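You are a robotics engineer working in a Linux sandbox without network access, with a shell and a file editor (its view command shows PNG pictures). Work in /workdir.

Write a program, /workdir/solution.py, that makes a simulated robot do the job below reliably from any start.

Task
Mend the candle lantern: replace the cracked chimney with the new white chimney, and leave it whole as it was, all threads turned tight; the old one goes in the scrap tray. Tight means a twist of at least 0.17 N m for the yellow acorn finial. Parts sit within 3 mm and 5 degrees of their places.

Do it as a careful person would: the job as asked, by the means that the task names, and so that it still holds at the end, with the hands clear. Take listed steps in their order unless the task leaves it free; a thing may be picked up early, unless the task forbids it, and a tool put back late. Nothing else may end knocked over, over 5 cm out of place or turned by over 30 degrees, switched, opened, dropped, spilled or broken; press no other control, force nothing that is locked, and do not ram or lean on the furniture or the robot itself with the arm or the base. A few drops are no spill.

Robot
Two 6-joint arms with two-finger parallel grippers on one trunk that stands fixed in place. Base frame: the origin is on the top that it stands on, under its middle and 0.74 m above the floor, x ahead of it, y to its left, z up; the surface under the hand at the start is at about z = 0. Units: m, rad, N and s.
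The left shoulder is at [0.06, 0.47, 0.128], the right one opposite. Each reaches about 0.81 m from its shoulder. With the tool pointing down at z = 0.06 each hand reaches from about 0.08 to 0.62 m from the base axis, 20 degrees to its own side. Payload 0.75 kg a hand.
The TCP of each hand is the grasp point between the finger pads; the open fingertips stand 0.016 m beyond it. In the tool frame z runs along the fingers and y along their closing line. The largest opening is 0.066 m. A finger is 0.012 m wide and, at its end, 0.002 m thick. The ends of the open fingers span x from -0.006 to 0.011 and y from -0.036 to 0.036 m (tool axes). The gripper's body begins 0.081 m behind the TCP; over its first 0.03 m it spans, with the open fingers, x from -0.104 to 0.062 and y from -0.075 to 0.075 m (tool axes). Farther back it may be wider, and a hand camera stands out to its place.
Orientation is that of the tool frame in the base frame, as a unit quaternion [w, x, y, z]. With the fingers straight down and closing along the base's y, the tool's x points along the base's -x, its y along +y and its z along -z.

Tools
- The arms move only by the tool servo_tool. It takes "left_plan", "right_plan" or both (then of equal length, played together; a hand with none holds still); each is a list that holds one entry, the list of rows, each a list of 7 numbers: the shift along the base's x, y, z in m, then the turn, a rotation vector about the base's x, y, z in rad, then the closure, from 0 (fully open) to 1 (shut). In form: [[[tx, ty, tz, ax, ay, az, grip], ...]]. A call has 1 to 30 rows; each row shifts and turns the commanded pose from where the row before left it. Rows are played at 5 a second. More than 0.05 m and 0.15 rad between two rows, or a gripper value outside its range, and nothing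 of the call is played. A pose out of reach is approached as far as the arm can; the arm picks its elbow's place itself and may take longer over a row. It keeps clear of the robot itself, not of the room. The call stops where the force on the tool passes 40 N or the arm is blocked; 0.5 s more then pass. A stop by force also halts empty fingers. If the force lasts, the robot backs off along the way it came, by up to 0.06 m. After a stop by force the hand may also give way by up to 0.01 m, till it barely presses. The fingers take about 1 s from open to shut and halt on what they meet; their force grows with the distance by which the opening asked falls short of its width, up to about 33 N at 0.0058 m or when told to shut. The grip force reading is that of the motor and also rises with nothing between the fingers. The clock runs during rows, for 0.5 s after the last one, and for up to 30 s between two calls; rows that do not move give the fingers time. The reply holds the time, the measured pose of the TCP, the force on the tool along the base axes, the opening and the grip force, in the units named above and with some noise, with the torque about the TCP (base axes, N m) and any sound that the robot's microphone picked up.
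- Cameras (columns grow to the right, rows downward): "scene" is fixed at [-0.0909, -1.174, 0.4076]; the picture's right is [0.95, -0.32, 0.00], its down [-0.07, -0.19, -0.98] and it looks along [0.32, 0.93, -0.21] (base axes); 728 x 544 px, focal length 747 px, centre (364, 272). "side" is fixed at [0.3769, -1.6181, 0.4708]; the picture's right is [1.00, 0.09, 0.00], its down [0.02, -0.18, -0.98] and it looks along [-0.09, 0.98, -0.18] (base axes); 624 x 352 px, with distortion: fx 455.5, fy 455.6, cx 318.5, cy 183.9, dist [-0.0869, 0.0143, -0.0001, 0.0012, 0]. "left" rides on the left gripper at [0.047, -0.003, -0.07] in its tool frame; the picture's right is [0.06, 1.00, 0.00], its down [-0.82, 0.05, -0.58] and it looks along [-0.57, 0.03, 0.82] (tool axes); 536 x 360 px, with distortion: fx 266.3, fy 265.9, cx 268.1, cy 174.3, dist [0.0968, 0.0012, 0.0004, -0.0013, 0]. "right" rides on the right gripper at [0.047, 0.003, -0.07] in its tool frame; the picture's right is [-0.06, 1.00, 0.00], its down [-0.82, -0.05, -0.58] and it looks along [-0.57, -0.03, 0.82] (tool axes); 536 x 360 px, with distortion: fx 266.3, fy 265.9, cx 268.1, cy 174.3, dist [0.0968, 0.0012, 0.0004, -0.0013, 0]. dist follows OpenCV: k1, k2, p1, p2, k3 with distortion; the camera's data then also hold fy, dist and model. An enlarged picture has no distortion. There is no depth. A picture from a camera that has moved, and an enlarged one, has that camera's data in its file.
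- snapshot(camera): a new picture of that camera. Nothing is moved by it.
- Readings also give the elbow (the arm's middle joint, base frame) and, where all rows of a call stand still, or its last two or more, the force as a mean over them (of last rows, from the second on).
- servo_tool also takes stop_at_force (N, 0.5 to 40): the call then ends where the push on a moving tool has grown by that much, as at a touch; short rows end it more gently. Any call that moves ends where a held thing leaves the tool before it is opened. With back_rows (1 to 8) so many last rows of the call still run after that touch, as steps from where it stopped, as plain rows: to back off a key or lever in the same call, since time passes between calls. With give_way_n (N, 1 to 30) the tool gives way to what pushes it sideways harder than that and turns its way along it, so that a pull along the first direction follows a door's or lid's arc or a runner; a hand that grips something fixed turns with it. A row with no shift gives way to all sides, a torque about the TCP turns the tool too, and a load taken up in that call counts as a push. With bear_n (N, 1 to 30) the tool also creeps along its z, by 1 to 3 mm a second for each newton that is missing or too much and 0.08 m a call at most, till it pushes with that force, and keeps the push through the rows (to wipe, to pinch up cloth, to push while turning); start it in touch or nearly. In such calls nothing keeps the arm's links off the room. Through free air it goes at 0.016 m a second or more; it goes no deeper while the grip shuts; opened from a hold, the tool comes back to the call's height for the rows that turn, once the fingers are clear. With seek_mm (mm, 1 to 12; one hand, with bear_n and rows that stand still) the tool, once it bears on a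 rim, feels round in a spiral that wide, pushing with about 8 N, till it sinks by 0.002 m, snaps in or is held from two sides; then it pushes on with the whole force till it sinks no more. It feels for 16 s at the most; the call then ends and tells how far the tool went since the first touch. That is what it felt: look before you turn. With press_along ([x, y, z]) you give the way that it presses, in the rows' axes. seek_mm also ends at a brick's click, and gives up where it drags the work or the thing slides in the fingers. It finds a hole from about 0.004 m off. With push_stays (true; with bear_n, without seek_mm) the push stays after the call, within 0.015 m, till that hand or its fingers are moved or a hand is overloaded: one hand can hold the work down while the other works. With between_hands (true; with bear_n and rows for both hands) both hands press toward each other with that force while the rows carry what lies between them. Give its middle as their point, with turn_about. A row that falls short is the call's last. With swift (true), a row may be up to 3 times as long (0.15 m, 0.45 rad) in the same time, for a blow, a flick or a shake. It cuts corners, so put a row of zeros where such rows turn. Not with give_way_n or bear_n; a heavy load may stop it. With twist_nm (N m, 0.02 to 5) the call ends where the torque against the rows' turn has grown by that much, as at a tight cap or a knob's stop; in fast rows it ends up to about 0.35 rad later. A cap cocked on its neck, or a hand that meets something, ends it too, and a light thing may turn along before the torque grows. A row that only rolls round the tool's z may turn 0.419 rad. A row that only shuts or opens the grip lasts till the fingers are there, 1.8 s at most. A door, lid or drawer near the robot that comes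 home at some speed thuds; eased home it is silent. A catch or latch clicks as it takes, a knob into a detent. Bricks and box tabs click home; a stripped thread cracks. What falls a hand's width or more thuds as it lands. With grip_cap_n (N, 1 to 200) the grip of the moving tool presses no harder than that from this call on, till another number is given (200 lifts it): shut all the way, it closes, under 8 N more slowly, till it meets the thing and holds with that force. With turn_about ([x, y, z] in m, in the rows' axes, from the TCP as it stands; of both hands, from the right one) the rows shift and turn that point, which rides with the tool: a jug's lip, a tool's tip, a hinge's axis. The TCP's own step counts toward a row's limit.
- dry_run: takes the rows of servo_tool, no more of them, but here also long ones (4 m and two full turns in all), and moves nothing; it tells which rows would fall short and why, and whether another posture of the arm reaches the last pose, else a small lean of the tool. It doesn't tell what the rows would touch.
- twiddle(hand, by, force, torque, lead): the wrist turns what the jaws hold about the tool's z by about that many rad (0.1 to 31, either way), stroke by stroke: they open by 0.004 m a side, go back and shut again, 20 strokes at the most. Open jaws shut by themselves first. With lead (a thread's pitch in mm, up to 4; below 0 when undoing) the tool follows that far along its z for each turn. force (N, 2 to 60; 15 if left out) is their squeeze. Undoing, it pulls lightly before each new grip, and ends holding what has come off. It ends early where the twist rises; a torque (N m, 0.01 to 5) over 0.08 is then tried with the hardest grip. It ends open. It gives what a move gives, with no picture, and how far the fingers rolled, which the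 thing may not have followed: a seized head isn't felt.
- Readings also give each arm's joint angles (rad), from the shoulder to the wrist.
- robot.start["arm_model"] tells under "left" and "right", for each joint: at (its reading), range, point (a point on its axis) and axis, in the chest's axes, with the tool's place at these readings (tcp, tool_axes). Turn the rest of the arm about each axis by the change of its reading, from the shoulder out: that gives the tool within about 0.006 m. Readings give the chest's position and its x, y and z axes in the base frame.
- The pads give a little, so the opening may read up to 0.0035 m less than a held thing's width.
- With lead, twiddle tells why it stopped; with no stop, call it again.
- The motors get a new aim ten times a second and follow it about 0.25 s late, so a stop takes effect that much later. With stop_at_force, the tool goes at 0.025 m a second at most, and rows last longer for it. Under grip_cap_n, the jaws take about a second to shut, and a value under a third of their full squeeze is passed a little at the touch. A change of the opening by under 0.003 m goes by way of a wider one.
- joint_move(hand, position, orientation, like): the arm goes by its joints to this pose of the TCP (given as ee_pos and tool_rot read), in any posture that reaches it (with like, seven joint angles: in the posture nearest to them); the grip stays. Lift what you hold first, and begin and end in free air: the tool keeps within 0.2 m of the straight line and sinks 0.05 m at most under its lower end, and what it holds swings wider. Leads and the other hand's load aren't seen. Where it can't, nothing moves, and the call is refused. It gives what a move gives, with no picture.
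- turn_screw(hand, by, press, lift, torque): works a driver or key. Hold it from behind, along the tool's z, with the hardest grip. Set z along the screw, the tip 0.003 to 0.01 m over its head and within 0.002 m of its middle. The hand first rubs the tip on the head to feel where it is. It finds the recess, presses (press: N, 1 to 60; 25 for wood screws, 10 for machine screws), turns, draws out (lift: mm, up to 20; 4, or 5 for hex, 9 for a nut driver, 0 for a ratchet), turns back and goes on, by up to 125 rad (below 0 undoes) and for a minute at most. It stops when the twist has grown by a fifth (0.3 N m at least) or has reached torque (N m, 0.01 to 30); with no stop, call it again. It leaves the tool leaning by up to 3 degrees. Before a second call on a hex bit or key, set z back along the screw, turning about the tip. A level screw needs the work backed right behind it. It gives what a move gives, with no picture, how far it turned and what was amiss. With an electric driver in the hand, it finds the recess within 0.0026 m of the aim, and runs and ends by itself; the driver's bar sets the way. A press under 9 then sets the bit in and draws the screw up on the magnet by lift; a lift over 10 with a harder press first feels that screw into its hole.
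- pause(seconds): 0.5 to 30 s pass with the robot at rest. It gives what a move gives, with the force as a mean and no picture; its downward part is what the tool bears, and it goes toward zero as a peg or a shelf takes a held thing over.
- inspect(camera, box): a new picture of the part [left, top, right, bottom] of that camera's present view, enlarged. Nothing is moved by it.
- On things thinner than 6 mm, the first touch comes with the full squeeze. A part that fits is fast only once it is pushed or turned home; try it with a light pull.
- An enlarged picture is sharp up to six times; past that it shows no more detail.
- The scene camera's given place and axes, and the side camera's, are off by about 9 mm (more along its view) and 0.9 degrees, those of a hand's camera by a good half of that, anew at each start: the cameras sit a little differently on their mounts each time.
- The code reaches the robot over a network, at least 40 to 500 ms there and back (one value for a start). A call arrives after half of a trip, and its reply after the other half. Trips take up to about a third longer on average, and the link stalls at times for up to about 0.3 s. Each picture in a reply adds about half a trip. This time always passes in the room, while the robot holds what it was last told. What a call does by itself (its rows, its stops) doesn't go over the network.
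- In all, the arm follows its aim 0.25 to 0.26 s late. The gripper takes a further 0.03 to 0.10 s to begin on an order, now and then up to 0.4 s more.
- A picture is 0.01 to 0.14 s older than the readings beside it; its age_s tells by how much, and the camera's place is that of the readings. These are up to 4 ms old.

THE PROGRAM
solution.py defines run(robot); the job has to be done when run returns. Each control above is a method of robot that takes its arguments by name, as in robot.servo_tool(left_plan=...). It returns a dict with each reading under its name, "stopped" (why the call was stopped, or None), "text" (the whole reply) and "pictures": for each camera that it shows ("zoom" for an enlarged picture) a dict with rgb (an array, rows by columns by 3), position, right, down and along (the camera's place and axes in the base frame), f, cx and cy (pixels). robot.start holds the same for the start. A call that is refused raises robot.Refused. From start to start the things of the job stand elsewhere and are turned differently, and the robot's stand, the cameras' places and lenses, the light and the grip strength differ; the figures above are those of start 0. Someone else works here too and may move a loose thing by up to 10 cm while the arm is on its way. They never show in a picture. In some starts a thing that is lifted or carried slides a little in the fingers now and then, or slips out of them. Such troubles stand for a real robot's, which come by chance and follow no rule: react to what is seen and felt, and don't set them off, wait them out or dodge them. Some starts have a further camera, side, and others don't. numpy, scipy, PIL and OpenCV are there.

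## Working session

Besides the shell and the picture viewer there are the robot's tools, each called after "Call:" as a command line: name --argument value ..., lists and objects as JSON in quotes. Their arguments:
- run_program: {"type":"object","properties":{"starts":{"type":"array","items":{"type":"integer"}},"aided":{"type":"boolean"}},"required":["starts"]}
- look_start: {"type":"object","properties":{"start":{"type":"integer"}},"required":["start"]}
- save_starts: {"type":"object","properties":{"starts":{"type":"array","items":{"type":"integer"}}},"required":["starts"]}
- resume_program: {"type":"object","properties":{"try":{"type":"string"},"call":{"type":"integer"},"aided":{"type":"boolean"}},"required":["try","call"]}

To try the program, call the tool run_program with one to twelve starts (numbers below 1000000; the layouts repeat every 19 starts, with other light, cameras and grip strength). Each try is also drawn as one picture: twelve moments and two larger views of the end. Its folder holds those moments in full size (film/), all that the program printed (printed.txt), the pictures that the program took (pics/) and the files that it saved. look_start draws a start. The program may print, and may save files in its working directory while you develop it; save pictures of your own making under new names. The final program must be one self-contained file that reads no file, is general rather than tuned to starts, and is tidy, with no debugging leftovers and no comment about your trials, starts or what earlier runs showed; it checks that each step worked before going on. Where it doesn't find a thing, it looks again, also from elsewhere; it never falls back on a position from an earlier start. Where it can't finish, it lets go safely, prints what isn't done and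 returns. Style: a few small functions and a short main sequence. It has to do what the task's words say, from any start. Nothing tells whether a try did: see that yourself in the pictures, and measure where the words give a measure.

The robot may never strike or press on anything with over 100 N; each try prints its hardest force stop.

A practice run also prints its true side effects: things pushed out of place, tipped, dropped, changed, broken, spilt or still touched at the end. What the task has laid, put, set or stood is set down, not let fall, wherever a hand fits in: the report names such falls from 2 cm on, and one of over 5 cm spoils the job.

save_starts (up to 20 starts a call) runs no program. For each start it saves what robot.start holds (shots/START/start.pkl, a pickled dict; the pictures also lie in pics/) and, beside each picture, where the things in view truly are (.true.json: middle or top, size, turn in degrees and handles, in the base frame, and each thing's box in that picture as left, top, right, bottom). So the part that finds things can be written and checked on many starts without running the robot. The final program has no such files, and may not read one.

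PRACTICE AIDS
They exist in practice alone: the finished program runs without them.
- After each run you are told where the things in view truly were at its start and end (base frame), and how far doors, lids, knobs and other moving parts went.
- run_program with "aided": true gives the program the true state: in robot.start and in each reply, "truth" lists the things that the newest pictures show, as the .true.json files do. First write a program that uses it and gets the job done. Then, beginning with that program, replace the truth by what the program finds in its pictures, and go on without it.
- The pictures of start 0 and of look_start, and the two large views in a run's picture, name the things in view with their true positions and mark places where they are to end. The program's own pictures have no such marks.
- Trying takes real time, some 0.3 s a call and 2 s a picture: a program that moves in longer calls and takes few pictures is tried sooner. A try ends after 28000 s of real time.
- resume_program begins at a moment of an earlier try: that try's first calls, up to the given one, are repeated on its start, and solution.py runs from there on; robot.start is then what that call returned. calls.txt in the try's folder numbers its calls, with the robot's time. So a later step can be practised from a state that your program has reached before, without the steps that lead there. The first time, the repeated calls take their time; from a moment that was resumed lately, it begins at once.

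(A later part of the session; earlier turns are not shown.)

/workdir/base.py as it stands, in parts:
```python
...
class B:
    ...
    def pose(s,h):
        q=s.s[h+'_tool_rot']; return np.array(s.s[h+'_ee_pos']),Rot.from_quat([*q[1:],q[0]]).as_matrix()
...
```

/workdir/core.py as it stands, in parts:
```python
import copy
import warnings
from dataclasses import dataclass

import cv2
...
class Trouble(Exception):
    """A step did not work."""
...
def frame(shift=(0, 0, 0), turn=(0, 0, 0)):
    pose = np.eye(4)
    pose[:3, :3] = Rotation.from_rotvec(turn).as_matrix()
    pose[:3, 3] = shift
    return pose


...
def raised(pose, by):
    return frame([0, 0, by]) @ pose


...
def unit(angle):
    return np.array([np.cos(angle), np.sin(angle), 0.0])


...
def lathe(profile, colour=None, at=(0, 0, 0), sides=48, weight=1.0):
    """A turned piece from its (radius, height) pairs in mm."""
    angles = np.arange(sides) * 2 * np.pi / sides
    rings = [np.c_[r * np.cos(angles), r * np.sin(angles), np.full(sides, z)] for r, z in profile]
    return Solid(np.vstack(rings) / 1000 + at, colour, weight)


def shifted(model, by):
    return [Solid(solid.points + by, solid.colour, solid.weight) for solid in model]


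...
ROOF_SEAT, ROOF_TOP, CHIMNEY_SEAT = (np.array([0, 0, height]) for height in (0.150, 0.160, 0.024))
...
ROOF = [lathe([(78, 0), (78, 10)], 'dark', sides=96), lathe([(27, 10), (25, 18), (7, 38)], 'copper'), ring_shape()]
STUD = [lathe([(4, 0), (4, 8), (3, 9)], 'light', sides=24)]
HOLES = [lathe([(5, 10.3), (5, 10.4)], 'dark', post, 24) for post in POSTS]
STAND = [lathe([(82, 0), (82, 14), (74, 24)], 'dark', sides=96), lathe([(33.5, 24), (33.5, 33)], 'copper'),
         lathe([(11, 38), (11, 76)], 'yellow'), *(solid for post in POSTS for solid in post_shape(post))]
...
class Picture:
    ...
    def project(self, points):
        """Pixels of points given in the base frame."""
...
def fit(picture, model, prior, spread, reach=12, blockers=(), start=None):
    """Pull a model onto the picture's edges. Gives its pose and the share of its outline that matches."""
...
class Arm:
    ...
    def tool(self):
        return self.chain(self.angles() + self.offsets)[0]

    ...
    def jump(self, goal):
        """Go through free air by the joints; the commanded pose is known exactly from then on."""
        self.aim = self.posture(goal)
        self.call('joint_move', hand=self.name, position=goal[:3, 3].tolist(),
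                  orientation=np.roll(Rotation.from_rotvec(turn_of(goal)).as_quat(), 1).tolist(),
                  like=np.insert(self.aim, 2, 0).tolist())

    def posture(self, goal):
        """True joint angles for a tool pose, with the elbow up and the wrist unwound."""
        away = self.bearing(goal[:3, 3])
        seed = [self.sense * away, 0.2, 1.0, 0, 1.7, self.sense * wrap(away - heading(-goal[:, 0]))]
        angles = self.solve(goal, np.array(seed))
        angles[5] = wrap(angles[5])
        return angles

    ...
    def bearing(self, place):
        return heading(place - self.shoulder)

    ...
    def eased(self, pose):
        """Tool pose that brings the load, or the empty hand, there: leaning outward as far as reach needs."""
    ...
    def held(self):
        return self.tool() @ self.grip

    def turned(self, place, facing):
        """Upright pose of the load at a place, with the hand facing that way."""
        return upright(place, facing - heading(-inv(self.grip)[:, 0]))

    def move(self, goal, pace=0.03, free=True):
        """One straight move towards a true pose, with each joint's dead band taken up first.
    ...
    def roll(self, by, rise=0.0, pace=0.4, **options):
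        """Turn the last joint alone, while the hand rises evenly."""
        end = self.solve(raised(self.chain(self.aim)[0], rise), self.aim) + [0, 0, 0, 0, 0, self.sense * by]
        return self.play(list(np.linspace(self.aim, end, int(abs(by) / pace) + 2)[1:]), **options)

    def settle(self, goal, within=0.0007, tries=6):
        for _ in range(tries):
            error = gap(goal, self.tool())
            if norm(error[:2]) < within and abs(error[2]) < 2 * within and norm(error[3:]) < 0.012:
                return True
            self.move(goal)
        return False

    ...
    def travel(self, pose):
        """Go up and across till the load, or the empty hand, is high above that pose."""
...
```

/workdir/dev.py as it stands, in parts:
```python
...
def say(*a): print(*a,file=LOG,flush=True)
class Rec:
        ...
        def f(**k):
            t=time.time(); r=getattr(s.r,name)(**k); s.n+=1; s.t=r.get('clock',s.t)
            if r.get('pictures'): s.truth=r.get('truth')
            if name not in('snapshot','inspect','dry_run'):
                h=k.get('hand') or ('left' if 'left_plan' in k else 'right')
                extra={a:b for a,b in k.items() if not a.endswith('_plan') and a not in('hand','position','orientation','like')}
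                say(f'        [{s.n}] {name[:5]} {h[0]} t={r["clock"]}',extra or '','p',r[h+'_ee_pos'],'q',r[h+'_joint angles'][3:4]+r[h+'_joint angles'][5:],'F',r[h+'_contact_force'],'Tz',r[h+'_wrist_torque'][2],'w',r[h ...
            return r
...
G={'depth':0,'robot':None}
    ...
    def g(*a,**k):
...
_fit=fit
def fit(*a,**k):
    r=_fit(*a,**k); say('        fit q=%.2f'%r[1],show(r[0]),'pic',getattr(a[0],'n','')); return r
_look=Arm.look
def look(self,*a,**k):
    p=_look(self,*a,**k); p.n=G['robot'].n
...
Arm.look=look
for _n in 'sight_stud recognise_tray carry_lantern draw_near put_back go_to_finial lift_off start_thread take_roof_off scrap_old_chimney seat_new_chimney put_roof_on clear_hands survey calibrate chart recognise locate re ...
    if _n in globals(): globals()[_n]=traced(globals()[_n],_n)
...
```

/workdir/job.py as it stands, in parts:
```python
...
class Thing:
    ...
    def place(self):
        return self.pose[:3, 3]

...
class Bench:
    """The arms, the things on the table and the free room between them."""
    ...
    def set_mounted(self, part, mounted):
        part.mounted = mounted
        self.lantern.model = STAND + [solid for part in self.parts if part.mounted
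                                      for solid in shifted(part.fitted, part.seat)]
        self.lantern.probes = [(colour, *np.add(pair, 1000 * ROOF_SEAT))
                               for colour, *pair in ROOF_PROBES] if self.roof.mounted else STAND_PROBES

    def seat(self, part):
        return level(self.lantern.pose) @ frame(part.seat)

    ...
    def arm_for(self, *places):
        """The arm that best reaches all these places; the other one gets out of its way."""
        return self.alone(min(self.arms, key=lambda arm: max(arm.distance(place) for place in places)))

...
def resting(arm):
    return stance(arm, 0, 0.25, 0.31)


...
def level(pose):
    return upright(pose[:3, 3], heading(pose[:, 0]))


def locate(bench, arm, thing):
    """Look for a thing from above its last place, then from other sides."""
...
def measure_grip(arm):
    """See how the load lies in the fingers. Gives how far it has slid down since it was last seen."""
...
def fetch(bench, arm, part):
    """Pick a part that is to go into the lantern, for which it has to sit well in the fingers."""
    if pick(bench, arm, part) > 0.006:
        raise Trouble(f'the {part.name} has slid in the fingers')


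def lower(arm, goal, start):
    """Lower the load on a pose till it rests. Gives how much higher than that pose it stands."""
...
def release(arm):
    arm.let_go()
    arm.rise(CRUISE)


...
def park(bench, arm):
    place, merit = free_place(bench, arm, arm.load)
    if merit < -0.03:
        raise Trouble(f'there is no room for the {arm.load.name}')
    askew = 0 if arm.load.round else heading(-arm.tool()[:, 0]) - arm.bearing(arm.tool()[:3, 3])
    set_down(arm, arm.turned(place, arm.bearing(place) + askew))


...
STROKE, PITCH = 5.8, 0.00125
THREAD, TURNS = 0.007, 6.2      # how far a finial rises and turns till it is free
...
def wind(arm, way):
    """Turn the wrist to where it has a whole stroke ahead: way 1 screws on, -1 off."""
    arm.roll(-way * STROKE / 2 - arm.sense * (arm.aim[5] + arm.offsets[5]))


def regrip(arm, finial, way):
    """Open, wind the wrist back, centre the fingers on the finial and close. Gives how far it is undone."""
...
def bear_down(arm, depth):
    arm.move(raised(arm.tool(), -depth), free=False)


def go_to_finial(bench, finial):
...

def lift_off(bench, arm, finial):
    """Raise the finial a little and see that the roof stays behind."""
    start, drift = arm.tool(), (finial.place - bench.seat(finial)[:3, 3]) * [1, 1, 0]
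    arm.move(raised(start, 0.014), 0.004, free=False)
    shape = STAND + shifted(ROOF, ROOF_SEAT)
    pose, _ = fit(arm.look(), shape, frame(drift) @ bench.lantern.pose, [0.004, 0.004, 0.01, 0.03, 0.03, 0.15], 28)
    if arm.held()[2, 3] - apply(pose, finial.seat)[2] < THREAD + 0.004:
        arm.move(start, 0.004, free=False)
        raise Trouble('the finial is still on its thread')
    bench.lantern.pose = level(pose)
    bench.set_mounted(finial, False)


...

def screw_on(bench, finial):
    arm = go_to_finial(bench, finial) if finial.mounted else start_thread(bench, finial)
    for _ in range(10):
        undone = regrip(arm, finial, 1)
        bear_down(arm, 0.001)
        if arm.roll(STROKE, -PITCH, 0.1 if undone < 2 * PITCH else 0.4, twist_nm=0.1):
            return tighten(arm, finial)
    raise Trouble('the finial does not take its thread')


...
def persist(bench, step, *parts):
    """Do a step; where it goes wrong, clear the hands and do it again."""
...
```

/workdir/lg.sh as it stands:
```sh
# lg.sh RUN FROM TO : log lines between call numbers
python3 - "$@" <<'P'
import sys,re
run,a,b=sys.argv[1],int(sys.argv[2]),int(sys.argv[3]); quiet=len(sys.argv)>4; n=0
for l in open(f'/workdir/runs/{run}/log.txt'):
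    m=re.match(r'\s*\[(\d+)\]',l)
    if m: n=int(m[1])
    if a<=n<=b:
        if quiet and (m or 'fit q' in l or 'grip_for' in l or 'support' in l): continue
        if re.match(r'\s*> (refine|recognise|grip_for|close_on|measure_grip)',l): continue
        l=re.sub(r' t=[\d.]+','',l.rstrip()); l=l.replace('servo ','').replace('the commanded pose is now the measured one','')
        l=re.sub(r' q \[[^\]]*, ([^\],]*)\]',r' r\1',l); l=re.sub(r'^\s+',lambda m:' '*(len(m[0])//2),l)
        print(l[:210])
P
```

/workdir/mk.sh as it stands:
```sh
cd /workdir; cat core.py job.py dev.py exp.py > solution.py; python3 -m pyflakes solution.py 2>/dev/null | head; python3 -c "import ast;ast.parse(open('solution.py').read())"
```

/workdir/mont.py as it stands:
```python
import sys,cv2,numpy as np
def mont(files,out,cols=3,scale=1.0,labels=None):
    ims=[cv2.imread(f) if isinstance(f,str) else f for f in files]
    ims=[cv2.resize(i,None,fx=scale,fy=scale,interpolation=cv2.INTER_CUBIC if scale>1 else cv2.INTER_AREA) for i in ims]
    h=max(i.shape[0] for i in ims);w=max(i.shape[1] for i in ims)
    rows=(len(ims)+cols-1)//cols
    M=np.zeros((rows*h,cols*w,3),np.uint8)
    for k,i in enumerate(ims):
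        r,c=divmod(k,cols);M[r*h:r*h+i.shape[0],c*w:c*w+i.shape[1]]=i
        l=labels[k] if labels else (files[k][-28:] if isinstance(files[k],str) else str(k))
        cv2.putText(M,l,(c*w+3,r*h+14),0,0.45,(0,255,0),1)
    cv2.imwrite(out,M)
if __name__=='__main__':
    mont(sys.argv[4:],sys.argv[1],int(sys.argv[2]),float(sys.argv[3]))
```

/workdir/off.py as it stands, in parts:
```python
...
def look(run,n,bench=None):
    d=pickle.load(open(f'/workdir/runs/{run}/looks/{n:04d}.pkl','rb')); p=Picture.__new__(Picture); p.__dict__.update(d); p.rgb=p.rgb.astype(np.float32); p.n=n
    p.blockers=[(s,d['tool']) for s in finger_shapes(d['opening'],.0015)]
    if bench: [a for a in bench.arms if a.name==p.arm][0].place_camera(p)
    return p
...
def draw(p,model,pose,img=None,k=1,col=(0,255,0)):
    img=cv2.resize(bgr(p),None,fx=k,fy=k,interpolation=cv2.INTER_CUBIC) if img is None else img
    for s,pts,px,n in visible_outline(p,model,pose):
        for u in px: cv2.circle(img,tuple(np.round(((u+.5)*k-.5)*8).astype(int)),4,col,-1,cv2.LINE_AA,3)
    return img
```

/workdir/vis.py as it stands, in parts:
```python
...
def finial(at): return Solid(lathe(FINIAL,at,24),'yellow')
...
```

Call:
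run_program --starts '[15,4]' --aided true

```text
start 15: the program ran to its end; ended at 340 s after 153 calls; force stops 1, the hardest at 45 N; side effects: none; picture: runs/029_start15/film.png
truly, at the start (base frame, m): black candle lantern middle [0.155, 0.0, 0.084], turned -88.0 degrees; white chimney middle [0.143, -0.165, 0.062], turned -74.0 degrees; round lantern roof middle [0.155, 0.0, 0.189], turned -88.0 degrees; yellow acorn finial middle [0.217, 0.002, 0.175], turned -88.0 degrees; yellow acorn finial middle [0.123, 0.052, 0.175], turned -88.0 degrees; yellow acorn finial middle [0.126, -0.055, 0.175], turned -88.0 degrees; cracked chimney middle [0.155, 0.0, 0.086], turned -88.0 degrees; scrap tray top [0.275, -0.29, 0.004], turned -90.0 degrees; finished sample sheep middle [0.515, 0.42, 0.097], turned -102.0 degrees; woolly sheep body middle [0.355, 0.595, 0.03], turned -90.0 degrees; black dowel leg middle [0.251, 0.564, 0.048], turned -90.0 degrees; red drilled plinth middle [0.285, 0.4, 0.02], turned -90.0 degrees; scrap tray middle [0.275, -0.29, 0.015], turned -90.0 degrees; black dowel leg middle [0.251, 0.616, 0.048], turned -90.0 degrees; black dowel leg middle [0.199, 0.564, 0.048], turned -90.0 degrees; leaflet middle [0.512, -0.055, 0.133], turned -103.0 degrees
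truly, at the end (base frame, m): black candle lantern middle [0.04, 0.187, 0.084], turned 175.0 degrees; white chimney middle [0.143, -0.165, 0.062], turned -74.0 degrees; round lantern roof middle [0.04, 0.187, 0.189], turned 175.0 degrees; yellow acorn finial middle [0.034, 0.126, 0.183], turned -133.0 degrees; yellow acorn finial middle [0.097, 0.213, 0.175], turned 175.0 degrees; yellow acorn finial middle [-0.01, 0.223, 0.175], turned 175.0 degrees; cracked chimney middle [0.04, 0.188, 0.086], turned 173.0 degrees; scrap tray top [0.275, -0.29, 0.004], turned -90.0 degrees; black sheep head middle [0.21, 0.242, 0.041], turned -90.0 degrees; wooden crow middle [0.3, 0.224, 0.041], turned -90.0 degrees; scrap tray middle [0.275, -0.29, 0.015], turned -90.0 degrees; red drilled plinth middle [0.285, 0.4, 0.02], turned -90.0 degrees
screw_on: a stud is not to be seen
^^^^^^^^^^^^^^
  File "solution.py", line 1278, in play
    try: return _play(self,path,**k)
                ~~~~~^^^^^^^^^^^^^^^
  File "solution.py", line 447, in play
    raise Trouble(f'the {lost.name} slipped from the {self.name} hand')
<run_path>.Trouble: the finial slipped from the left hand

start 4: the program ran to its end; ended at 1123 s after 587 calls; force stops 0; side effects: none; picture: runs/029_start4/film.png
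truly, at the start (base frame, m): black candle lantern middle [0.167, -0.039, 0.084], turned -75.0 degrees; white chimney middle [0.182, -0.23, 0.062], turned 163.0 degrees; round lantern roof middle [0.167, -0.039, 0.189], turned -75.0 degrees; yellow acorn finial middle [0.227, -0.023, 0.175], turned -75.0 degrees; yellow acorn finial middle [0.123, 0.005, 0.175], turned -75.0 degrees; yellow acorn finial middle [0.151, -0.099, 0.175], turned -75.0 degrees; cracked chimney middle [0.167, -0.039, 0.086], turned -75.0 degrees; scrap tray top [0.397, -0.143, 0.004], turned 7.0 degrees; black dowel leg middle [0.301, 0.514, 0.048], turned -90.0 degrees; woolly sheep body middle [0.405, 0.545, 0.03], turned -90.0 degrees; black dowel leg middle [0.301, 0.566, 0.048], turned -90.0 degrees; black dowel leg middle [0.249, 0.514, 0.048], turned -90.0 degrees; black dowel leg middle [0.249, 0.566, 0.048], turned -90.0 degrees; red drilled plinth middle [0.335, 0.35, 0.02], turned -90.0 degrees; finished sample sheep middle [0.565, 0.37, 0.097], turned -102.0 degrees; scrap tray middle [0.397, -0.143, 0.015], turned 7.0 degrees
truly, at the end (base frame, m): black candle lantern middle [0.169, -0.043, 0.084], turned -80.0 degrees; white chimney middle [0.182, -0.23, 0.062], turned 163.0 degrees; round lantern roof middle [0.169, -0.043, 0.189], turned -80.0 degrees; yellow acorn finial middle [0.23, -0.032, 0.176], turned 87.0 degrees; yellow acorn finial middle [0.028, -0.198, 0.016], turned -69.0 degrees; yellow acorn finial middle [0.148, -0.102, 0.175], turned -80.0 degrees; cracked chimney middle [0.169, -0.043, 0.086], turned -80.0 degrees; scrap tray top [0.397, -0.143, 0.004], turned 7.0 degrees; black dowel leg middle [0.301, 0.514, 0.048], turned -90.0 degrees; black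 dowel leg middle [0.249, 0.514, 0.048], turned -90.0 degrees; black dowel leg middle [0.301, 0.566, 0.048], turned -90.0 degrees; black dowel leg middle [0.249, 0.566, 0.048], turned -90.0 degrees; woolly sheep body middle [0.405, 0.545, 0.03], turned -90.0 degrees; red drilled plinth middle [0.335, 0.35, 0.02], turned -90.0 degrees; finished sample sheep middle [0.565, 0.37, 0.097], turned -102.0 degrees; black sheep head middle [0.26, 0.192, 0.041], turned -90.0 degrees
breakaway [-0.25, -0.16, -0.12, -0.12, -0.08, -0.03, -0.04, -0.08, -0.03] lantern turned 0.1
screw_on: a stud is not to be seen
screw_on: a stud is not to be seen
screw_on: a stud is not to be seen
screw_on: a stud is not to be seen
screw_on: a stud is not to be seen
y", line 1105, in start_thread
    place = sight_stud(arm, finial, place, facing)
  File "solution.py", line 1255, in g
    try: r=f(*a,**k)
           ~^^^^^^^^
  File "solution.py", line 1090, in sight_stud
    raise Trouble('a stud is not to be seen')
<run_path>.Trouble: a stud is not to be seen
```

```bash
cd /workdir && grep -n "lift_off" runs/029_start15/log.txt | head -3; sh lg.sh 029_start15 38 125 | cut -c1-185 | grep -E "regrip|lift_off|park|measure|set_down|refine|STOP|TROUBLE" | head -50; sh lg.sh 029_start15 96 112 | cut -c1-185
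```

```text
225:  > lift_off  left finial t=218.3 n=95
   < refine  p[221.1   2.4 161.3] tilt[0. 0.] yaw-87.2 TRUE [0.217, 0.002] z0.16 tilt0 yaw-88.0
 > regrip left finial -1 n=44
  < refine  p[221.7   2.2 161.5] tilt[-0. -0.] yaw-86.8 TRUE [0.217, 0.002] z0.16 tilt0 yaw-88.0
 < regrip 0.0000
 > regrip left finial -1 n=51
  < refine  p[222.3   4.  163. ] tilt[-0.  0.] yaw-114.8 TRUE [0.218, 0.004] z0.161 tilt0 yaw-117.0
 < regrip 0.0015
 > regrip left finial -1 n=59
  < refine  p[222.3   5.  163.9] tilt[-0.  0.] yaw-143.3 TRUE [0.218, 0.005] z0.162 tilt0 yaw-145.0
 < regrip 0.0024
 > regrip left finial -1 n=66
  < refine  p[223.6   6.2 165. ] tilt[-0. -0.] yaw-171.5 TRUE [0.219, 0.006] z0.163 tilt0 yaw-173.0
 < regrip 0.0035
 > regrip left finial -1 n=74
  < refine  p[223.9   7.9 166.1] tilt[-0. -0.] yaw160.5 TRUE [0.22, 0.008] z0.165 tilt0 yaw160.0
 < regrip 0.0046
 > regrip left finial -1 n=81
  < refine  p[223.7   8.1 167.4] tilt[-0. -0.] yaw132.2 TRUE [0.22, 0.008] z0.166 tilt0 yaw132.0
 < regrip 0.0059
 > regrip left finial -1 n=88
  < refine  p[223.8   8.8 168.5] tilt[-0. -0.] yaw104.1 TRUE [0.22, 0.009] z0.167 tilt0 yaw105.0
 < regrip 0.0070
 > lift_off  left finial n=95
 > park  left n=97
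  > set_down left p[ 40. 176.   0.] tilt[ 0. -0.] yaw-113.0 n=97
   < measure_grip 0.0018 held p[ 39.8 176.2  37.9] tilt[-0.2  0.2] yaw-113.1 intool p[ -0.1  -0.  -25. ] tilt[ 0.1 -0.2] yaw-19.1 TRUE [0.037, 0.178] z0.037 tilt0 yaw-110.0
    < refine  p[ 39.8 176.4   0.1] tilt[0. 0.] yaw-108.7 TRUE [0.037, 0.178] z0.0 tilt0 yaw-110.0
    [96] l  p [0.2209, 0.0073, 0.2056] r2.854 F [-3.1, 10.0, -4.1] Tz 0.0 w 0.0234 33.1
    fit q=0.79 p[163.5   3.2   0.7] tilt[-0.5  0.1] yaw-85.4 pic 97
 > park  left n=97
  > set_down left p[ 40. 176.   0.] tilt[ 0. -0.] yaw-113.0 n=97
    [98] l  p [0.2201, 0.0067, 0.267] r2.847 F [-3.1, 11.1, -6.8] Tz 0.0 w 0.0234 32.8
    [99] l  p [0.1005, 0.12, 0.2664] r0.853 F [0.2, -7.1, 2.9] Tz 0.03 w 0.0234 32.8
    [100] l  p [0.0429, 0.1749, 0.2667] r-0.037 F [-0.1, -5.5, 2.5] Tz 0.01 w 0.0234 32.4
    [101] l  p [0.0396, 0.1762, 0.0611] r-0.033 F [0.1, 0.0, 3.2] Tz 0.03 w 0.0234 32.8
    fit q=0.92 p[ 39.8 176.3  59.9] tilt[-0.2  0.2] yaw-113.1 pic 102
    fit q=0.92 p[ 39.8 176.3  59.9] tilt[-0.2  0.2] yaw-113.1 pic 102
    fit q=0.92 p[ 39.7 176.3  59.9] tilt[-0.2  0.2] yaw-113.1 pic 102
   < measure_grip 0.0018 held p[ 39.8 176.2  37.9] tilt[-0.2  0.2] yaw-113.1 intool p[ -0.1  -0.  -25. ] tilt[ 0.1 -0.2] yaw-19.1 TRUE [0.037, 0.178] z0.037 tilt0 yaw-110.0
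   > lower left p[ 40. 176.   0.] tilt[ 0. -0.] yaw-113.0 0.0080 n=102
    [103] l  p [0.0392, 0.1758, 0.0314] r-0.044 F [-0.7, -1.3, 3.4] Tz 0.01 w 0.0234 32.8
   settle True 1 [ 0.1  0.4 -0.3 -3.1 -3.   1.9]
    [104] l  p [0.039, 0.1759, 0.0271] r-0.035 F [-0.4, -1.6, 2.4] Tz 0.06 w 0.0234 32.7
     support 2.4 z 3.9
    [105] l  p [0.039, 0.1756, 0.0233] r-0.035 F [0.2, -1.3, 6.5] Tz 0.03 w 0.0234 33.3
     support 6.5 z 0.2
    [106] l  p [0.039, 0.1755, 0.0231] r-0.035 F [0.3, 3.0, 18.1] Tz 0.04 w 0.0234 33.2
     support 16.2 z -0.1
   < lower -0.0001
    [107] l  p [0.0391, 0.1764, 0.0232] r-0.035 F [0.4, 2.5, -1.8] Tz -0.02 w 0.0234 32.7
    [108] l  p [0.0391, 0.1757, 0.0235] r-0.035 F [-0.1, -4.1, -0.7] Tz -0.02 w 0.0362 0.1
    [109] l  p [0.0401, 0.1744, 0.0854] r-0.037 F [0.4, -0.4, -3.9] Tz -0.02 w 0.0362 0.1
    [110] l  p [0.0408, 0.1754, 0.1417] r-0.03 F [0.6, 0.4, -4.2] Tz -0.01 w 0.0362 0.1
    [111] l  p [0.041, 0.1749, 0.2026] r-0.035 F [0.3, -1.4, -3.6] Tz -0.03 w 0.0362 0.1
    [112] l  p [0.0416, 0.173, 0.2641] r-0.04 F [0.5, 3.7, -2.9] Tz 0.0 w 0.0362 0.1
> screw_on  finial n=112
 > start_thread  finial n=112
  > pick  left finial n=112
   > locate  left finial n=112
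```

```bash
cd /workdir && sh lg.sh 029_start15 127 153 | cut -c1-200; ls runs/029_start15/looks | tail -5;  sh lg.sh 029_start4 120 175 | cut -c1-185 | grep -A22 "> sight_stud" | head -50
```

```text
    [128] l  p [0.1475, 0.06, 0.2633] r-0.037 F [-2.0, 7.2, -4.1] Tz -0.01 w 0.0233 32.5
    fit q=0.71 p[161.1   5.    0.3] tilt[ 0.1 -0.1] yaw-84.6 pic 129
   < recognise True p[161.1   5.    0.3] tilt[ 0.1 -0.1] yaw-84.6 TRUE [0.158, 0.004] z0.0 tilt0 yaw-86.0
    [130] l  p [0.2196, 0.0079, 0.2626] r-0.026 F [-4.0, 11.3, -6.6] Tz -0.03 w 0.0233 33.1
    [131] l  p [0.2199, 0.0084, 0.2017] r-0.021 F [4.1, -12.4, 3.9] Tz 0.02 w 0.0233 33.2
    [132] l  p [0.22, 0.0092, 0.202] r2.848 F [1.8, -2.4, -1.0] Tz -0.02 w 0.0233 33.2
  > sight_stud left finial [222.9  10.9 161.5] 1.6703 n=132
    [133] l  p [0.2185, 0.0265, 0.2011] r2.854 F [3.1, -11.3, 3.0] Tz 0.03 w 0.0233 33.0
   settle True 1 [ 0.1 -0.7 -0.1  0.9  5.9  4.4]
    fit q=0.95 p[220.9  29.3 201.2] tilt[-0.6  0.9] yaw80.1 pic 134
    fit q=0.95 p[220.9  29.3 201.2] tilt[-0.6  0.9] yaw80.1 pic 134
    fit q=0.95 p[220.9  29.3 201.2] tilt[-0.5  0.9] yaw80.1 pic 134
   < measure_grip 0.0033 held p[221.1  29.  179.2] tilt[-0.6  0.9] yaw80.1 intool p[  0.3  -0.  -24.9] tilt[1.5 0.6] yaw-15.4 TRUE [0.217, 0.029] z0.178 tilt1 yaw80.0
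    fit q=0.71 p[224.1   8.9 161.5] tilt[ 0. -0.] yaw-0.0 pic 135
  < sight_stud [224.1   8.9 161.5]
  > lower left p[224.1   8.9 161.5] tilt[0. 0.] yaw80.4 0.0140 n=135
    [136] l  p [0.2208, 0.0064, 0.2002] r2.866 F [-3.1, 10.8, -3.7] Tz -0.04 w 0.0233 32.7
    [137] l  p [0.2214, 0.006, 0.1966] r2.866 F [-2.8, 10.7, -5.0] Tz -0.04 w 0.0233 33.4
   settle True 2 [-0.3 -0.1  0.6 -3.1 -0.3 -0.9]
    [138] l  p [0.2218, 0.006, 0.1929] r2.861 F [3.2, -10.6, 5.0] Tz 0.02 w 0.0233 32.3
     support 3.0 z 171.2
    [139] l  p [0.2218, 0.0061, 0.1929] r2.861 F [3.6, -11.7, 7.5] Tz 0.03 w 0.0233 32.6
     support 5.4 z 171.2
    [140] l  p [0.2219, 0.0061, 0.1929] r2.861 F [-2.5, 7.0, 2.5] Tz 0.0 w 0.0233 32.8
     support 3.9 z 171.2
  < lower 0.0097
    [141] l {'twist_nm': 0.1} p [0.2226, 0.006, 0.1912] r-2.923 F [2.1, -4.4, 7.6] Tz 0.0 w 0.0233 32.5
    [142] l  p [0.223, 0.0059, 0.2025] r-2.934 F [-4.5, 12.5, -10.7] Tz -0.01 w 0.0233 33.2
    [143] l  p [0.2244, 0.0053, 0.2038] r2.85 F [3.5, -7.2, 0.2] Tz -0.06 w 0.023 33.1
  > sight_stud left finial [224.1   8.9 161.5] 1.6703 n=143
    [144] l  p [0.2193, 0.0227, 0.1973] r2.864 F [4.8, -15.6, -3.1] Tz 0.02 w 0.023 32.9
    [145] l  p [0.2201, 0.0237, 0.203] r2.852 F [2.5, -8.2, -8.0] Tz 0.03 w 0.023 33.6
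   settle True 2 [-0.3  0.2  1.3 -2.2  1.4  4.5]
    fit q=0.97 p[222.3  26.9 197.9] tilt[-1.7 -1.7] yaw80.1 pic 146
    fit q=0.97 p[222.3  26.9 197.9] tilt[-1.6 -1.7] yaw80.1 pic 146
    fit q=0.97 p[222.3  26.9 197.9] tilt[-1.6 -1.7] yaw80.1 pic 146
   < measure_grip 0.0053 held p[222.9  27.6 175.9] tilt[-1.7 -1.7] yaw80.1 intool p[  1.1  -0.5 -30.1] tilt[0.1 2.3] yaw-15.3 TRUE [0.219, 0.027] z0.174 tilt3 yaw80.0
    fit q=0.00 p[224.1   8.9 161.5] tilt[ 0. -0.] yaw-0.0 pic 147
  ! sight_stud TROUBLE a stud is not to be seen
 ! start_thread TROUBLE a stud is not to be seen
! screw_on TROUBLE a stud is not to be seen
> clear_hands  n=147
    [148] l  p [0.2209, 0.0241, 0.2778] r2.845 F [-0.7, 3.7, -8.0] Tz -0.01 w 0.023 33.1
 > park  left n=148
  > set_down left p[ 40. 180.   0.] tilt[ 0. -0.] yaw-109.2 n=148
    [149] l  p [0.1004, 0.1321, 0.2712] r0.874 F [0.8, -9.8, -2.5] Tz 0.03 w 0.023 32.9
    [150] l  p [0.0409, 0.1842, 0.2696] r-0.007 F [-0.7, -7.6, -4.2] Tz 0.01 w 0.023 33.0
    [151] l  p [0.0376, 0.1716, 0.2319] r-0.002 F [-0.1, 0.0, -3.8] Tz 0.04 w 0.0 25.8 STOP stopped in row 6 (left hand): the force on the tool passed its limit at 45 N (the readings are from after th
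    [152] l  p [0.0371, 0.1749, 0.2415] r0.01 F [0.6, -1.9, -0.7] Tz -0.04 w 0.0 25.7
    [153] l  p [0.0363, 0.1749, 0.2419] r0.01 F [-1.2, -0.5, -2.4] Tz 0.0 w 0.0359 0.1
  ! set_down TROUBLE the finial slipped from the left hand
 ! park TROUBLE the finial slipped from the left hand
! clear_hands TROUBLE the finial slipped from the left hand
Traceback (most recent call last):
 File "solution.py", line 1211, in persist
  return step(bench, *parts)
 File "solution.py", line 1255, in g
  try: r=f(*a,**k)
     ~^^^^^^^^
 File "solution.py", line 1115, in screw_on
  arm = go_to_finial(bench, finial) if finial.mounted else start_thread(bench, finial)
                              ~~~~~~~~~~~~^^^^^^^^^^^^^^^
 File "solution.py", line 1255, in g
  try: r=f(*a,**k)
     ~^^^^^^^^
 File "solution.py", line 1105, in start_thread
  place = sight_stud(arm, finial, place, facing)
 File "solution.py", line 1255, in g
  try: r=f(*a,**k)
     ~^^^^^^^^
 File "solution.py", line 1090, in sight_stud
  raise Trouble('a stud is not to be seen')
<run_path>.Trouble: a stud is not to be seen

During handling of the above exception, another exception occurred:

Traceback (most recent call last):
 File "solution.py", line 1326, in run
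  persist(b,unscrew,f); persist(b,screw_on,f); persist(b,breakaway,f)
             ~~~~~~~^^^^^^^^^^^^^^
 File "solution.py", line 1214, in persist
  clear_hands(bench)
  ~~~~~~~~~~~^^^^^^^
 File "solution.py", line 1255, in g
  try: r=f(*a,**k)
     ~^^^^^^^^
 File "solution.py", line 1201, in clear_hands
  park(bench, arm)
  ~~~~^^^^^^^^^^^^
 File "solution.py", line 1255, in g
  try: r=f(*a,**k)
     ~^^^^^^^^
 File "solution.py", line 979, in park
  set_down(arm, arm.turned(place, arm.bearing(place) + askew))
  ~~~~~~~~^^^^^^^^^^^^^^^^^^^^^^^^^^^^^^^^^^^^^^^^^^^^^^^^^^^^
 File "solution.py", line 1255, in g
  try: r=f(*a,**k)
     ~^^^^^^^^
 File "solution.py", line 946, in set_down
  arm.move(arm.eased(raised(goal, 0.04)))
  ~~~~~~~~^^^^^^^^^^^^^^^^^^^^^^^^^^^^^^^
 File "solution.py", line 1288, in move
  _move(self,goal,*a,**k)
  ~~~~~^^^^^^^^^^^^^^^^^^
 File "solution.py", line 507, in move
  self.play(path + path[-1:] * (2 if count == 1 else 4))
  ~~~~~~~~~^^^^^^^^^^^^^^^^^^^^^^^^^^^^^^^^^^^^^^^^^^^^^
 File "solution.py", line 1278, in play
  try: return _play(self,path,**k)
        ~~~~~^^^^^^^^^^^^^^^
 File "solution.py", line 447, in play
  raise Trouble(f'the {lost.name} slipped from the {self.name} hand')
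<run_path>.Trouble: the finial slipped from the left hand

0129.pkl
0134.pkl
0135.pkl
0146.pkl
0147.pkl
  > sight_stud right finial [236. -28. 161.] 4.0920 n=137
    [138] r  p [0.22, -0.039, 0.2021] r-2.864 F [4.1, 10.9, 2.0] Tz 0.01 w 0.0234 33.1
   settle True 1 [ 1.  -1.3 -0.5 -6.1  4.2 -1.1]
    fit q=0.93 p[224.3 -41.3 204.7] tilt[-1.  -0.6] yaw90.4 pic 139
    fit q=0.93 p[224.3 -41.3 204.7] tilt[-1.  -0.6] yaw90.4 pic 139
    fit q=0.93 p[224.3 -41.3 204.7] tilt[-1.1 -0.6] yaw90.4 pic 139
   < measure_grip -0.0001 held p[224.8 -41.  182.7] tilt[-1.  -0.6] yaw90.4 intool p[  0.8  -0.1 -20.6] tilt[ 1.7 -0.5] yaw-144.1 TRUE [0.219, -0.041] z0.182 tilt1 yaw71.0
    fit q=0.68 p[237.9 -26.  161. ] tilt[ 0. -0.] yaw-0.0 pic 140
  < sight_stud [237.9 -26.  161. ]
  > lower right p[237.9 -26.  161. ] tilt[0. 0.] yaw90.3 0.0140 n=140
    [141] r  p [0.2333, -0.0235, 0.1968] r-2.885 F [-4.1, -8.9, -4.3] Tz 0.01 w 0.0234 32.5
    [142] r  p [0.2334, -0.0231, 0.1931] r-2.878 F [2.2, 5.7, 3.1] Tz -0.01 w 0.0234 32.8
   settle True 2 [-0.3 -0.4  1.2 -2.2  1.8  3.9]
    [143] r  p [0.2327, -0.0232, 0.1905] r-2.887 F [2.5, 8.6, 2.7] Tz -0.08 w 0.0234 33.2
     support 1.2 z 171.3
    [144] r  p [0.2334, -0.0233, 0.1882] r-2.882 F [3.1, 9.6, 3.0] Tz 0.04 w 0.0234 33.2
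     support 1.3 z 169.0
    [145] r  p [0.2335, -0.0238, 0.1871] r-2.882 F [4.9, 9.8, 7.6] Tz -0.02 w 0.0234 33.2
     support 5.6 z 167.9
    [146] r  p [0.2337, -0.0238, 0.1871] r-2.882 F [1.8, 4.8, 12.3] Tz -0.01 w 0.0234 33.1
     support 11.0 z 167.9
  < lower 0.0068
    [147] r {'twist_nm': 0.1} p [0.2343, -0.0234, 0.1851] r2.906 F [3.3, 6.5, 11.4] Tz 0.01 w 0.0234 33.2
```

```bash
cd /workdir && grep -B3 "! sight_stud" runs/029_start4/log.txt | grep "fit q" | cut -c1-120; cat > t34.py <<'P'
exec(open('off.py').read())
import re
ims=[]
for run,ns in (('029_start15',[135]),('029_start4',[140])):
    L=open(f'runs/{run}/log.txt').read()
    for m in list(re.finditer(r'> sight_stud \w+ finial \[([^\]]*)\].*?fit q=([\d.]+) p\[([^\]]*)\][^\n]*pic (\d+)\n *[<!] sight_stud',L,re.S))[:4]:
        pass
    for m in list(re.finditer(r'fit q=([\d.]+) p\[([^\]]*)\][^\n]*pic (\d+)\n *[<!] sight_stud',L))[:4]:
        p=look(run,int(m[3])); pose=frame(np.array(m[2].split(),float)/1e3)
        im=draw(p,STUD,pose,k=4); u=(p.project(pose[:3,3])*4).astype(int); im=cv2.copyMakeBorder(im,200,200,200,200,0)[u[1]:u[1]+400,u[0]:u[0]+400].copy()
        cv2.putText(im,f'{run} {m[3]} q{m[1]}',(5,20),0,.6,(0,255,255),1); ims.append(im)
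cv2.imwrite('v/a.png',np.vstack([np.hstack(ims[:3]),np.hstack(ims[3:6])]))
P
python3 t34.py
```

```text
        fit q=0.98 p[126.  -14.  205.6] tilt[-0.1 -0.8] yaw90.8 pic 378
        fit q=0.17 p[132.9   4.4 161.2] tilt[ 0. -0.] yaw0.0 pic 379
        fit q=0.98 p[126.8 -13.1 204.5] tilt[-0.2 -0.6] yaw86.3 pic 429
        fit q=0.58 p[135.1   6.5 161.2] tilt[ 0. -0.] yaw-0.0 pic 430
        fit q=0.98 p[125.5 -14.4 207.9] tilt[-0.2 -1.2] yaw86.0 pic 473
        fit q=0.22 p[133.    4.6 161.2] tilt[0. 0.] yaw-0.0 pic 474
        fit q=0.95 p[126.3 -14.4 206.9] tilt[-0.7 -1.2] yaw86.0 pic 520
        fit q=0.28 p[133.2   4.6 161.2] tilt[-0.  0.] yaw0.0 pic 521
        fit q=0.95 p[126.7 -13.5 204.6] tilt[-0.9 -0.2] yaw86.5 pic 568
        fit q=0.26 p[133.1   4.8 161.2] tilt[-0.  0.] yaw0.0 pic 569
```

View /workdir/v/a.png

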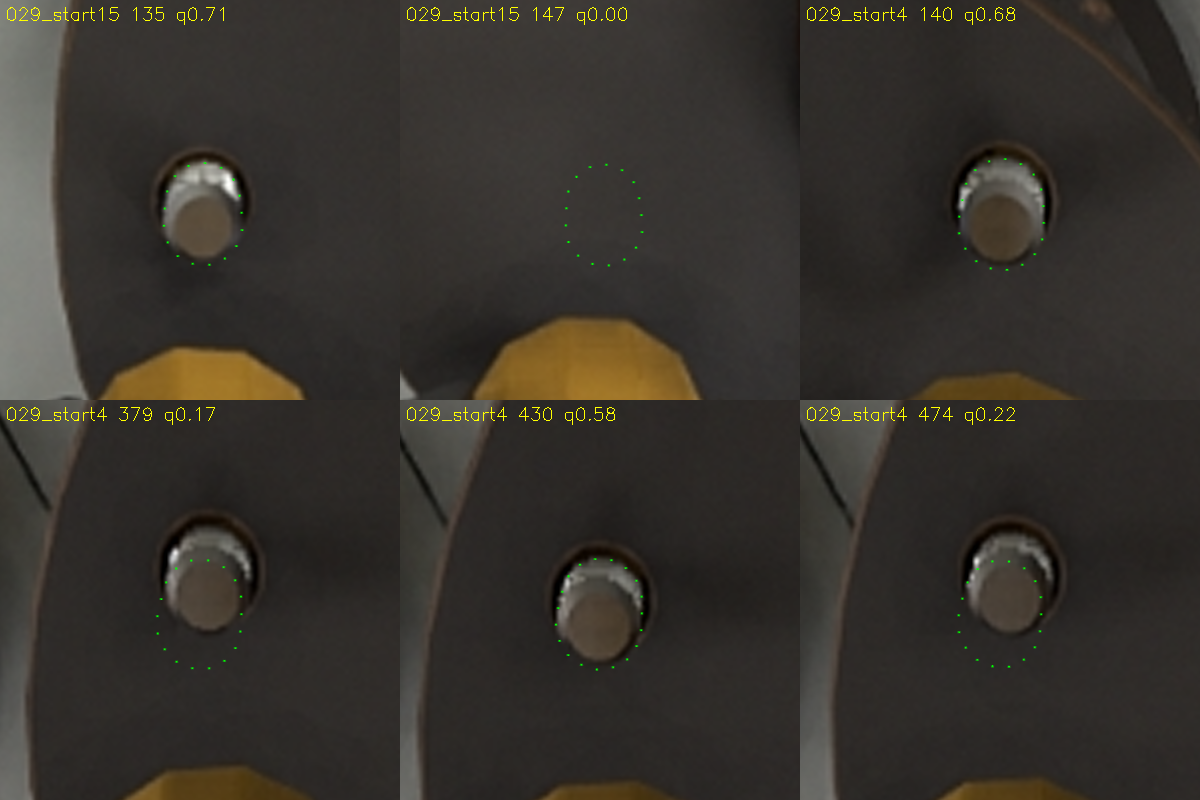

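```bash
cd /workdir && cat > t35.py <<'P'
exec(open('off.py').read())
import re
ims=[]
def finder(picture,model,place):
    sp=[0.004,0.004,0.0005,0.003,0.003,0.001]
    steps=np.arange(-2,3)*0.0025
    fits=[fit(picture,model,frame(place),sp,5,start=frame(place+[x,y,0])) for x in steps for y in steps]
    return sorted(fits,key=lambda f:-f[1])
M={'a':[lathe([(2.9,9),(2.9,9.01)],'copper',sides=24),lathe([(4,0),(4,7)],'light',sides=24)],
   'b':[lathe([(2.9,9),(2.9,9.01)],'copper',sides=24)],
   'c':[lathe([(4,0),(4,7),(2.9,9)],'light',sides=24)],
   'd':[lathe([(2.9,9.01),(2.9,9.02)],'copper',sides=24),lathe([(4,0),(4,7),(2.9,9)],'light',sides=24)]}
for run in ('029_start15','029_start4'):
    L=open(f'runs/{run}/log.txt').read()
    for m in list(re.finditer(r'> sight_stud \w+ finial \[([^\]]*)\].*?fit q=([\d.]+) p\[([^\]]*)\][^\n]*pic (\d+)\n *[<!] sight_stud',L,re.S)):
        p=look(run,int(m[4])); place=np.array(m[1].split(),float)/1e3; out=[]
        for k,model in M.items():
            t=time.time(); f=finder(p,model,place); pose,q=f[0]
            second=max([g[1] for g in f if norm(g[0][:3,3]-pose[:3,3])>.001],default=0)
            out.append(f'{k} {q:.2f}/{second:.2f} {((pose[:2,3]-place[:2])*1e3).round(1)}')
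        print(m[4],*out,'%.2f'%(time.time()-t))
        im=draw(p,model,pose,k=4); u=(p.project(pose[:3,3])*4).astype(int); im=cv2.copyMakeBorder(im,200,200,200,200,0)[u[1]+100:u[1]+340,u[0]+80:u[0]+320].copy(); ims.append(im)
cv2.imwrite('v/a.png',np.vstack([np.hstack(ims[:4]),np.hstack(ims[4:8])]))
P
python3 t35.py
```

```text
135 a 0.86/0.24 [ 1.2 -2. ] b 1.00/0.17 [ 1.2 -2. ] c 0.76/0.35 [ 1.2 -2. ] d 0.86/0.24 [ 1.2 -2. ] 0.64
147 a 0.00/0.00 [0. 0.] b 0.00/0.00 [0. 0.] c 0.00/0.00 [0. 0.] d 0.00/0.00 [0. 0.] 0.70
140 a 0.80/0.37 [1.9 2.1] b 1.00/0.17 [1.9 2.1] c 0.67/0.28 [1.9 2. ] d 0.80/0.37 [1.9 2.1] 0.63
379 a 0.77/0.37 [1.4 3. ] b 0.92/0.00 [1.5 3. ] c 0.67/0.44 [1.4 2.9] d 0.77/0.37 [1.4 3. ] 0.68
430 a 0.80/0.33 [2.  3.2] b 1.00/0.00 [1.8 3.1] c 0.61/0.22 [1.7 3.1] d 0.77/0.17 [1.7 3.1] 0.64
474 a 0.73/0.33 [1.8 3.2] b 0.92/0.00 [1.9 3.2] c 0.61/0.28 [1.7 3.1] d 0.73/0.33 [1.8 3.2] 0.70
521 a 0.73/0.33 [2.  3.2] b 0.92/0.00 [2.1 3.1] c 0.61/0.28 [1.9 3.2] d 0.73/0.33 [2.  3.2] 0.68
569 a 0.80/0.27 [1.4 3.1] b 1.00/0.00 [1.5 3.1] c 0.67/0.28 [1.4 3.1] d 0.80/0.27 [1.4 3.1] 0.70
```

View /workdir/v/a.png

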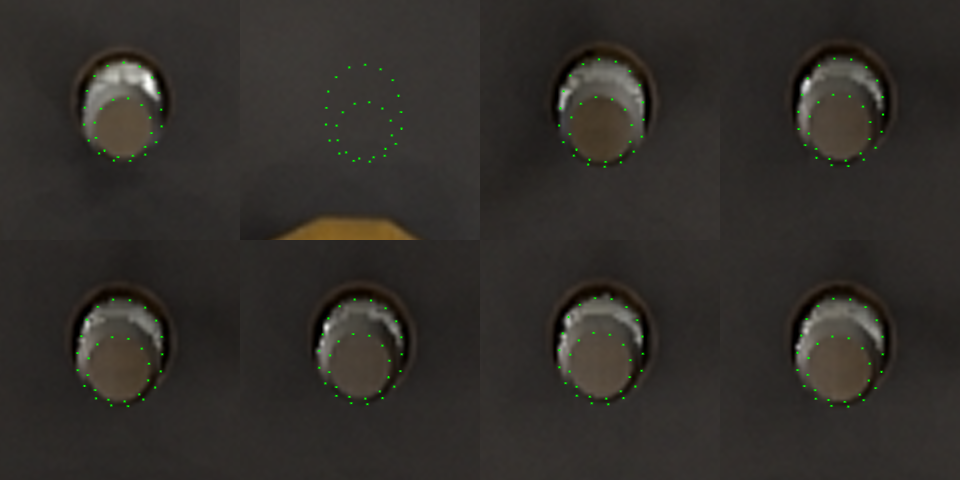

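```bash
cd /workdir && python3 - <<'P'
c=open('core.py').read()
c=c.replace("""STUD = [lathe([(4, 0), (4, 8), (3, 9)], 'light', sides=24)]
""","""STUD = [lathe([(4, 0), (4, 7)], 'light', sides=24), lathe([(2.9, 9), (2.9, 9.01)], 'copper', sides=24)]
""")
c=c.replace("import warnings\n","import warnings\nfrom contextlib import suppress\n")
c=c.replace("""        self.aim = self.posture(goal)
""","""        self.aim, self.droop = self.posture(goal), np.zeros(6)
""")
open('core.py','w').write(c)
j=open('job.py').read()
a=j.index("def lift_off"); b=j.index("def screw_on")
j=j[:a]+'''def comes_off(bench, arm, finial):
    """Raise the finial a little. True if the roof stays behind; otherwise it is lowered again."""
    start, drift = arm.tool(), (arm.held() - bench.seat(finial))[:3, 3] * [1, 1, 0]
    arm.move(raised(start, 0.014), 0.004, free=False)
    picture, prior = arm.look(), frame(drift) @ level(bench.lantern.pose)
    shape = shifted(STAND + shifted(ROOF, ROOF_SEAT), -finial.seat)
    fits = [fit(picture, shape, prior @ frame(finial.seat), [0.004, 0.004, 0.01, 0.06, 0.06, 0.15], 18,
                start=raised(prior, by) @ frame(finial.seat)) for by in (0, 0.006, 0.012)]
    pose, quality = max(fits, key=lambda pair: pair[1])
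    if quality < 0.4 or arm.held()[2, 3] - pose[2, 3] < THREAD + 0.005:
        arm.move(start, 0.004, free=False)
        return False
    bench.lantern.pose = level(pose) @ frame(-finial.seat)
    bench.set_mounted(finial, False)
    return True


def unscrew(bench, finial):
    """Turn a finial off, bearing on it all the while, and stand it on the table."""
    if not finial.mounted:
        return
    arm = go_to_finial(bench, finial)
    for _ in range(12):
        undone = regrip(arm, finial, -1)
        bear_down(arm, 0.001 if finial.turned else 0.004)
        arm.roll(-STROKE, PITCH)
        finial.turned += STROKE / (2 * np.pi)
        if finial.turned > TURNS and undone > THREAD - 1.5 * PITCH and comes_off(bench, arm, finial):
            return park(bench, arm)
    raise Trouble('the finial does not come off')


def sight_stud(arm, place, facing):
    """Where a stud stands, measured with the finial held beside it."""
    arm.settle(arm.eased(arm.turned(place + 0.018 * unit(facing) + [0, 0, 0.021], facing)), 0.002)
    measure_grip(arm)
    picture, steps = arm.look(), np.arange(-2, 3) * 0.003
    fits = [fit(picture, STUD, frame(place), [0.004, 0.004, 0.0005, 0.003, 0.003, 0.001], 5, start=frame(place + [x, y, 0]))
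            for x in steps for y in steps]
    pose, quality = max(fits, key=lambda pair: pair[1])
    if quality < 0.55:
        raise Trouble('a stud is not to be seen')
    return np.r_[pose[:2, 3], place[2]]


def start_thread(bench, finial):
    """Fetch a finial, stand it on its stud and give it a first turn, which has to draw it down or make it fast."""
    arm = bench.arm_for(bench.seat(finial)[:3, 3], finial.place)
    fetch(bench, arm, finial)
    locate(bench, arm, bench.lantern)
    place = np.r_[bench.seat(finial)[:2, 3], finial.screwed_down]
    facing = arm.bearing(place) + STROKE / 2
    arm.travel(arm.turned(place, arm.bearing(place)))
    for miss in (0, 0, *(0.001 * unit(facing + angle) for angle in (0, 2.1, 4.2))):
        arm.move(arm.eased(raised(level(arm.held()), place[2] + 0.025 - arm.held()[2, 3])))
        wind(arm, 1)
        place = sight_stud(arm, place, facing)
        before = lower(arm, arm.turned(place + miss, facing), 0.014)
        if before < THREAD + 0.005:
            bench.set_mounted(finial, True)
            arm.roll(STROKE, 0, twist_nm=0.1)
            if arm.held()[2, 3] - place[2] < max(THREAD, before - 0.0012) or not comes_off(bench, arm, finial):
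                return arm
    raise Trouble('the finial does not go on its stud')


'''+j[b:]
open('job.py','w').write(j)
d=open('dev.py').read()
d=d.replace("'sight_stud ","'comes_off sight_stud ")
d=d.replace("""    r=_fit(*a,**k); say(""","""    r=_fit(*a,**k)
    if a[1] is STUD and r[1]<.5: return r
    say(""")
open('dev.py','w').write(d)
P
cat > exp.py <<'P'
def run(robot):
    global TURNS
    robot=G['robot']=Rec(robot); b=Bench(robot)
    try:
        persist(b,survey); persist(b,draw_near)
        for f in b.finials[:2]:
            if f is b.finials[0]:
                arm=go_to_finial(b,f)
                for k in range(5):
                    regrip(arm,f,-1); bear_down(arm,.004 if k==0 else .001); arm.roll(-STROKE,PITCH); f.turned+=STROKE/2/np.pi
                print('comes off early?',comes_off(b,arm,f)); release(arm)
            persist(b,unscrew,f); persist(b,screw_on,f)
        for a in b.arms: a.travel(resting(a))
    except Exception: say(traceback.format_exc()); print(traceback.format_exc()[-300:])
P
sh mk.sh
```

```text
(no output)
```

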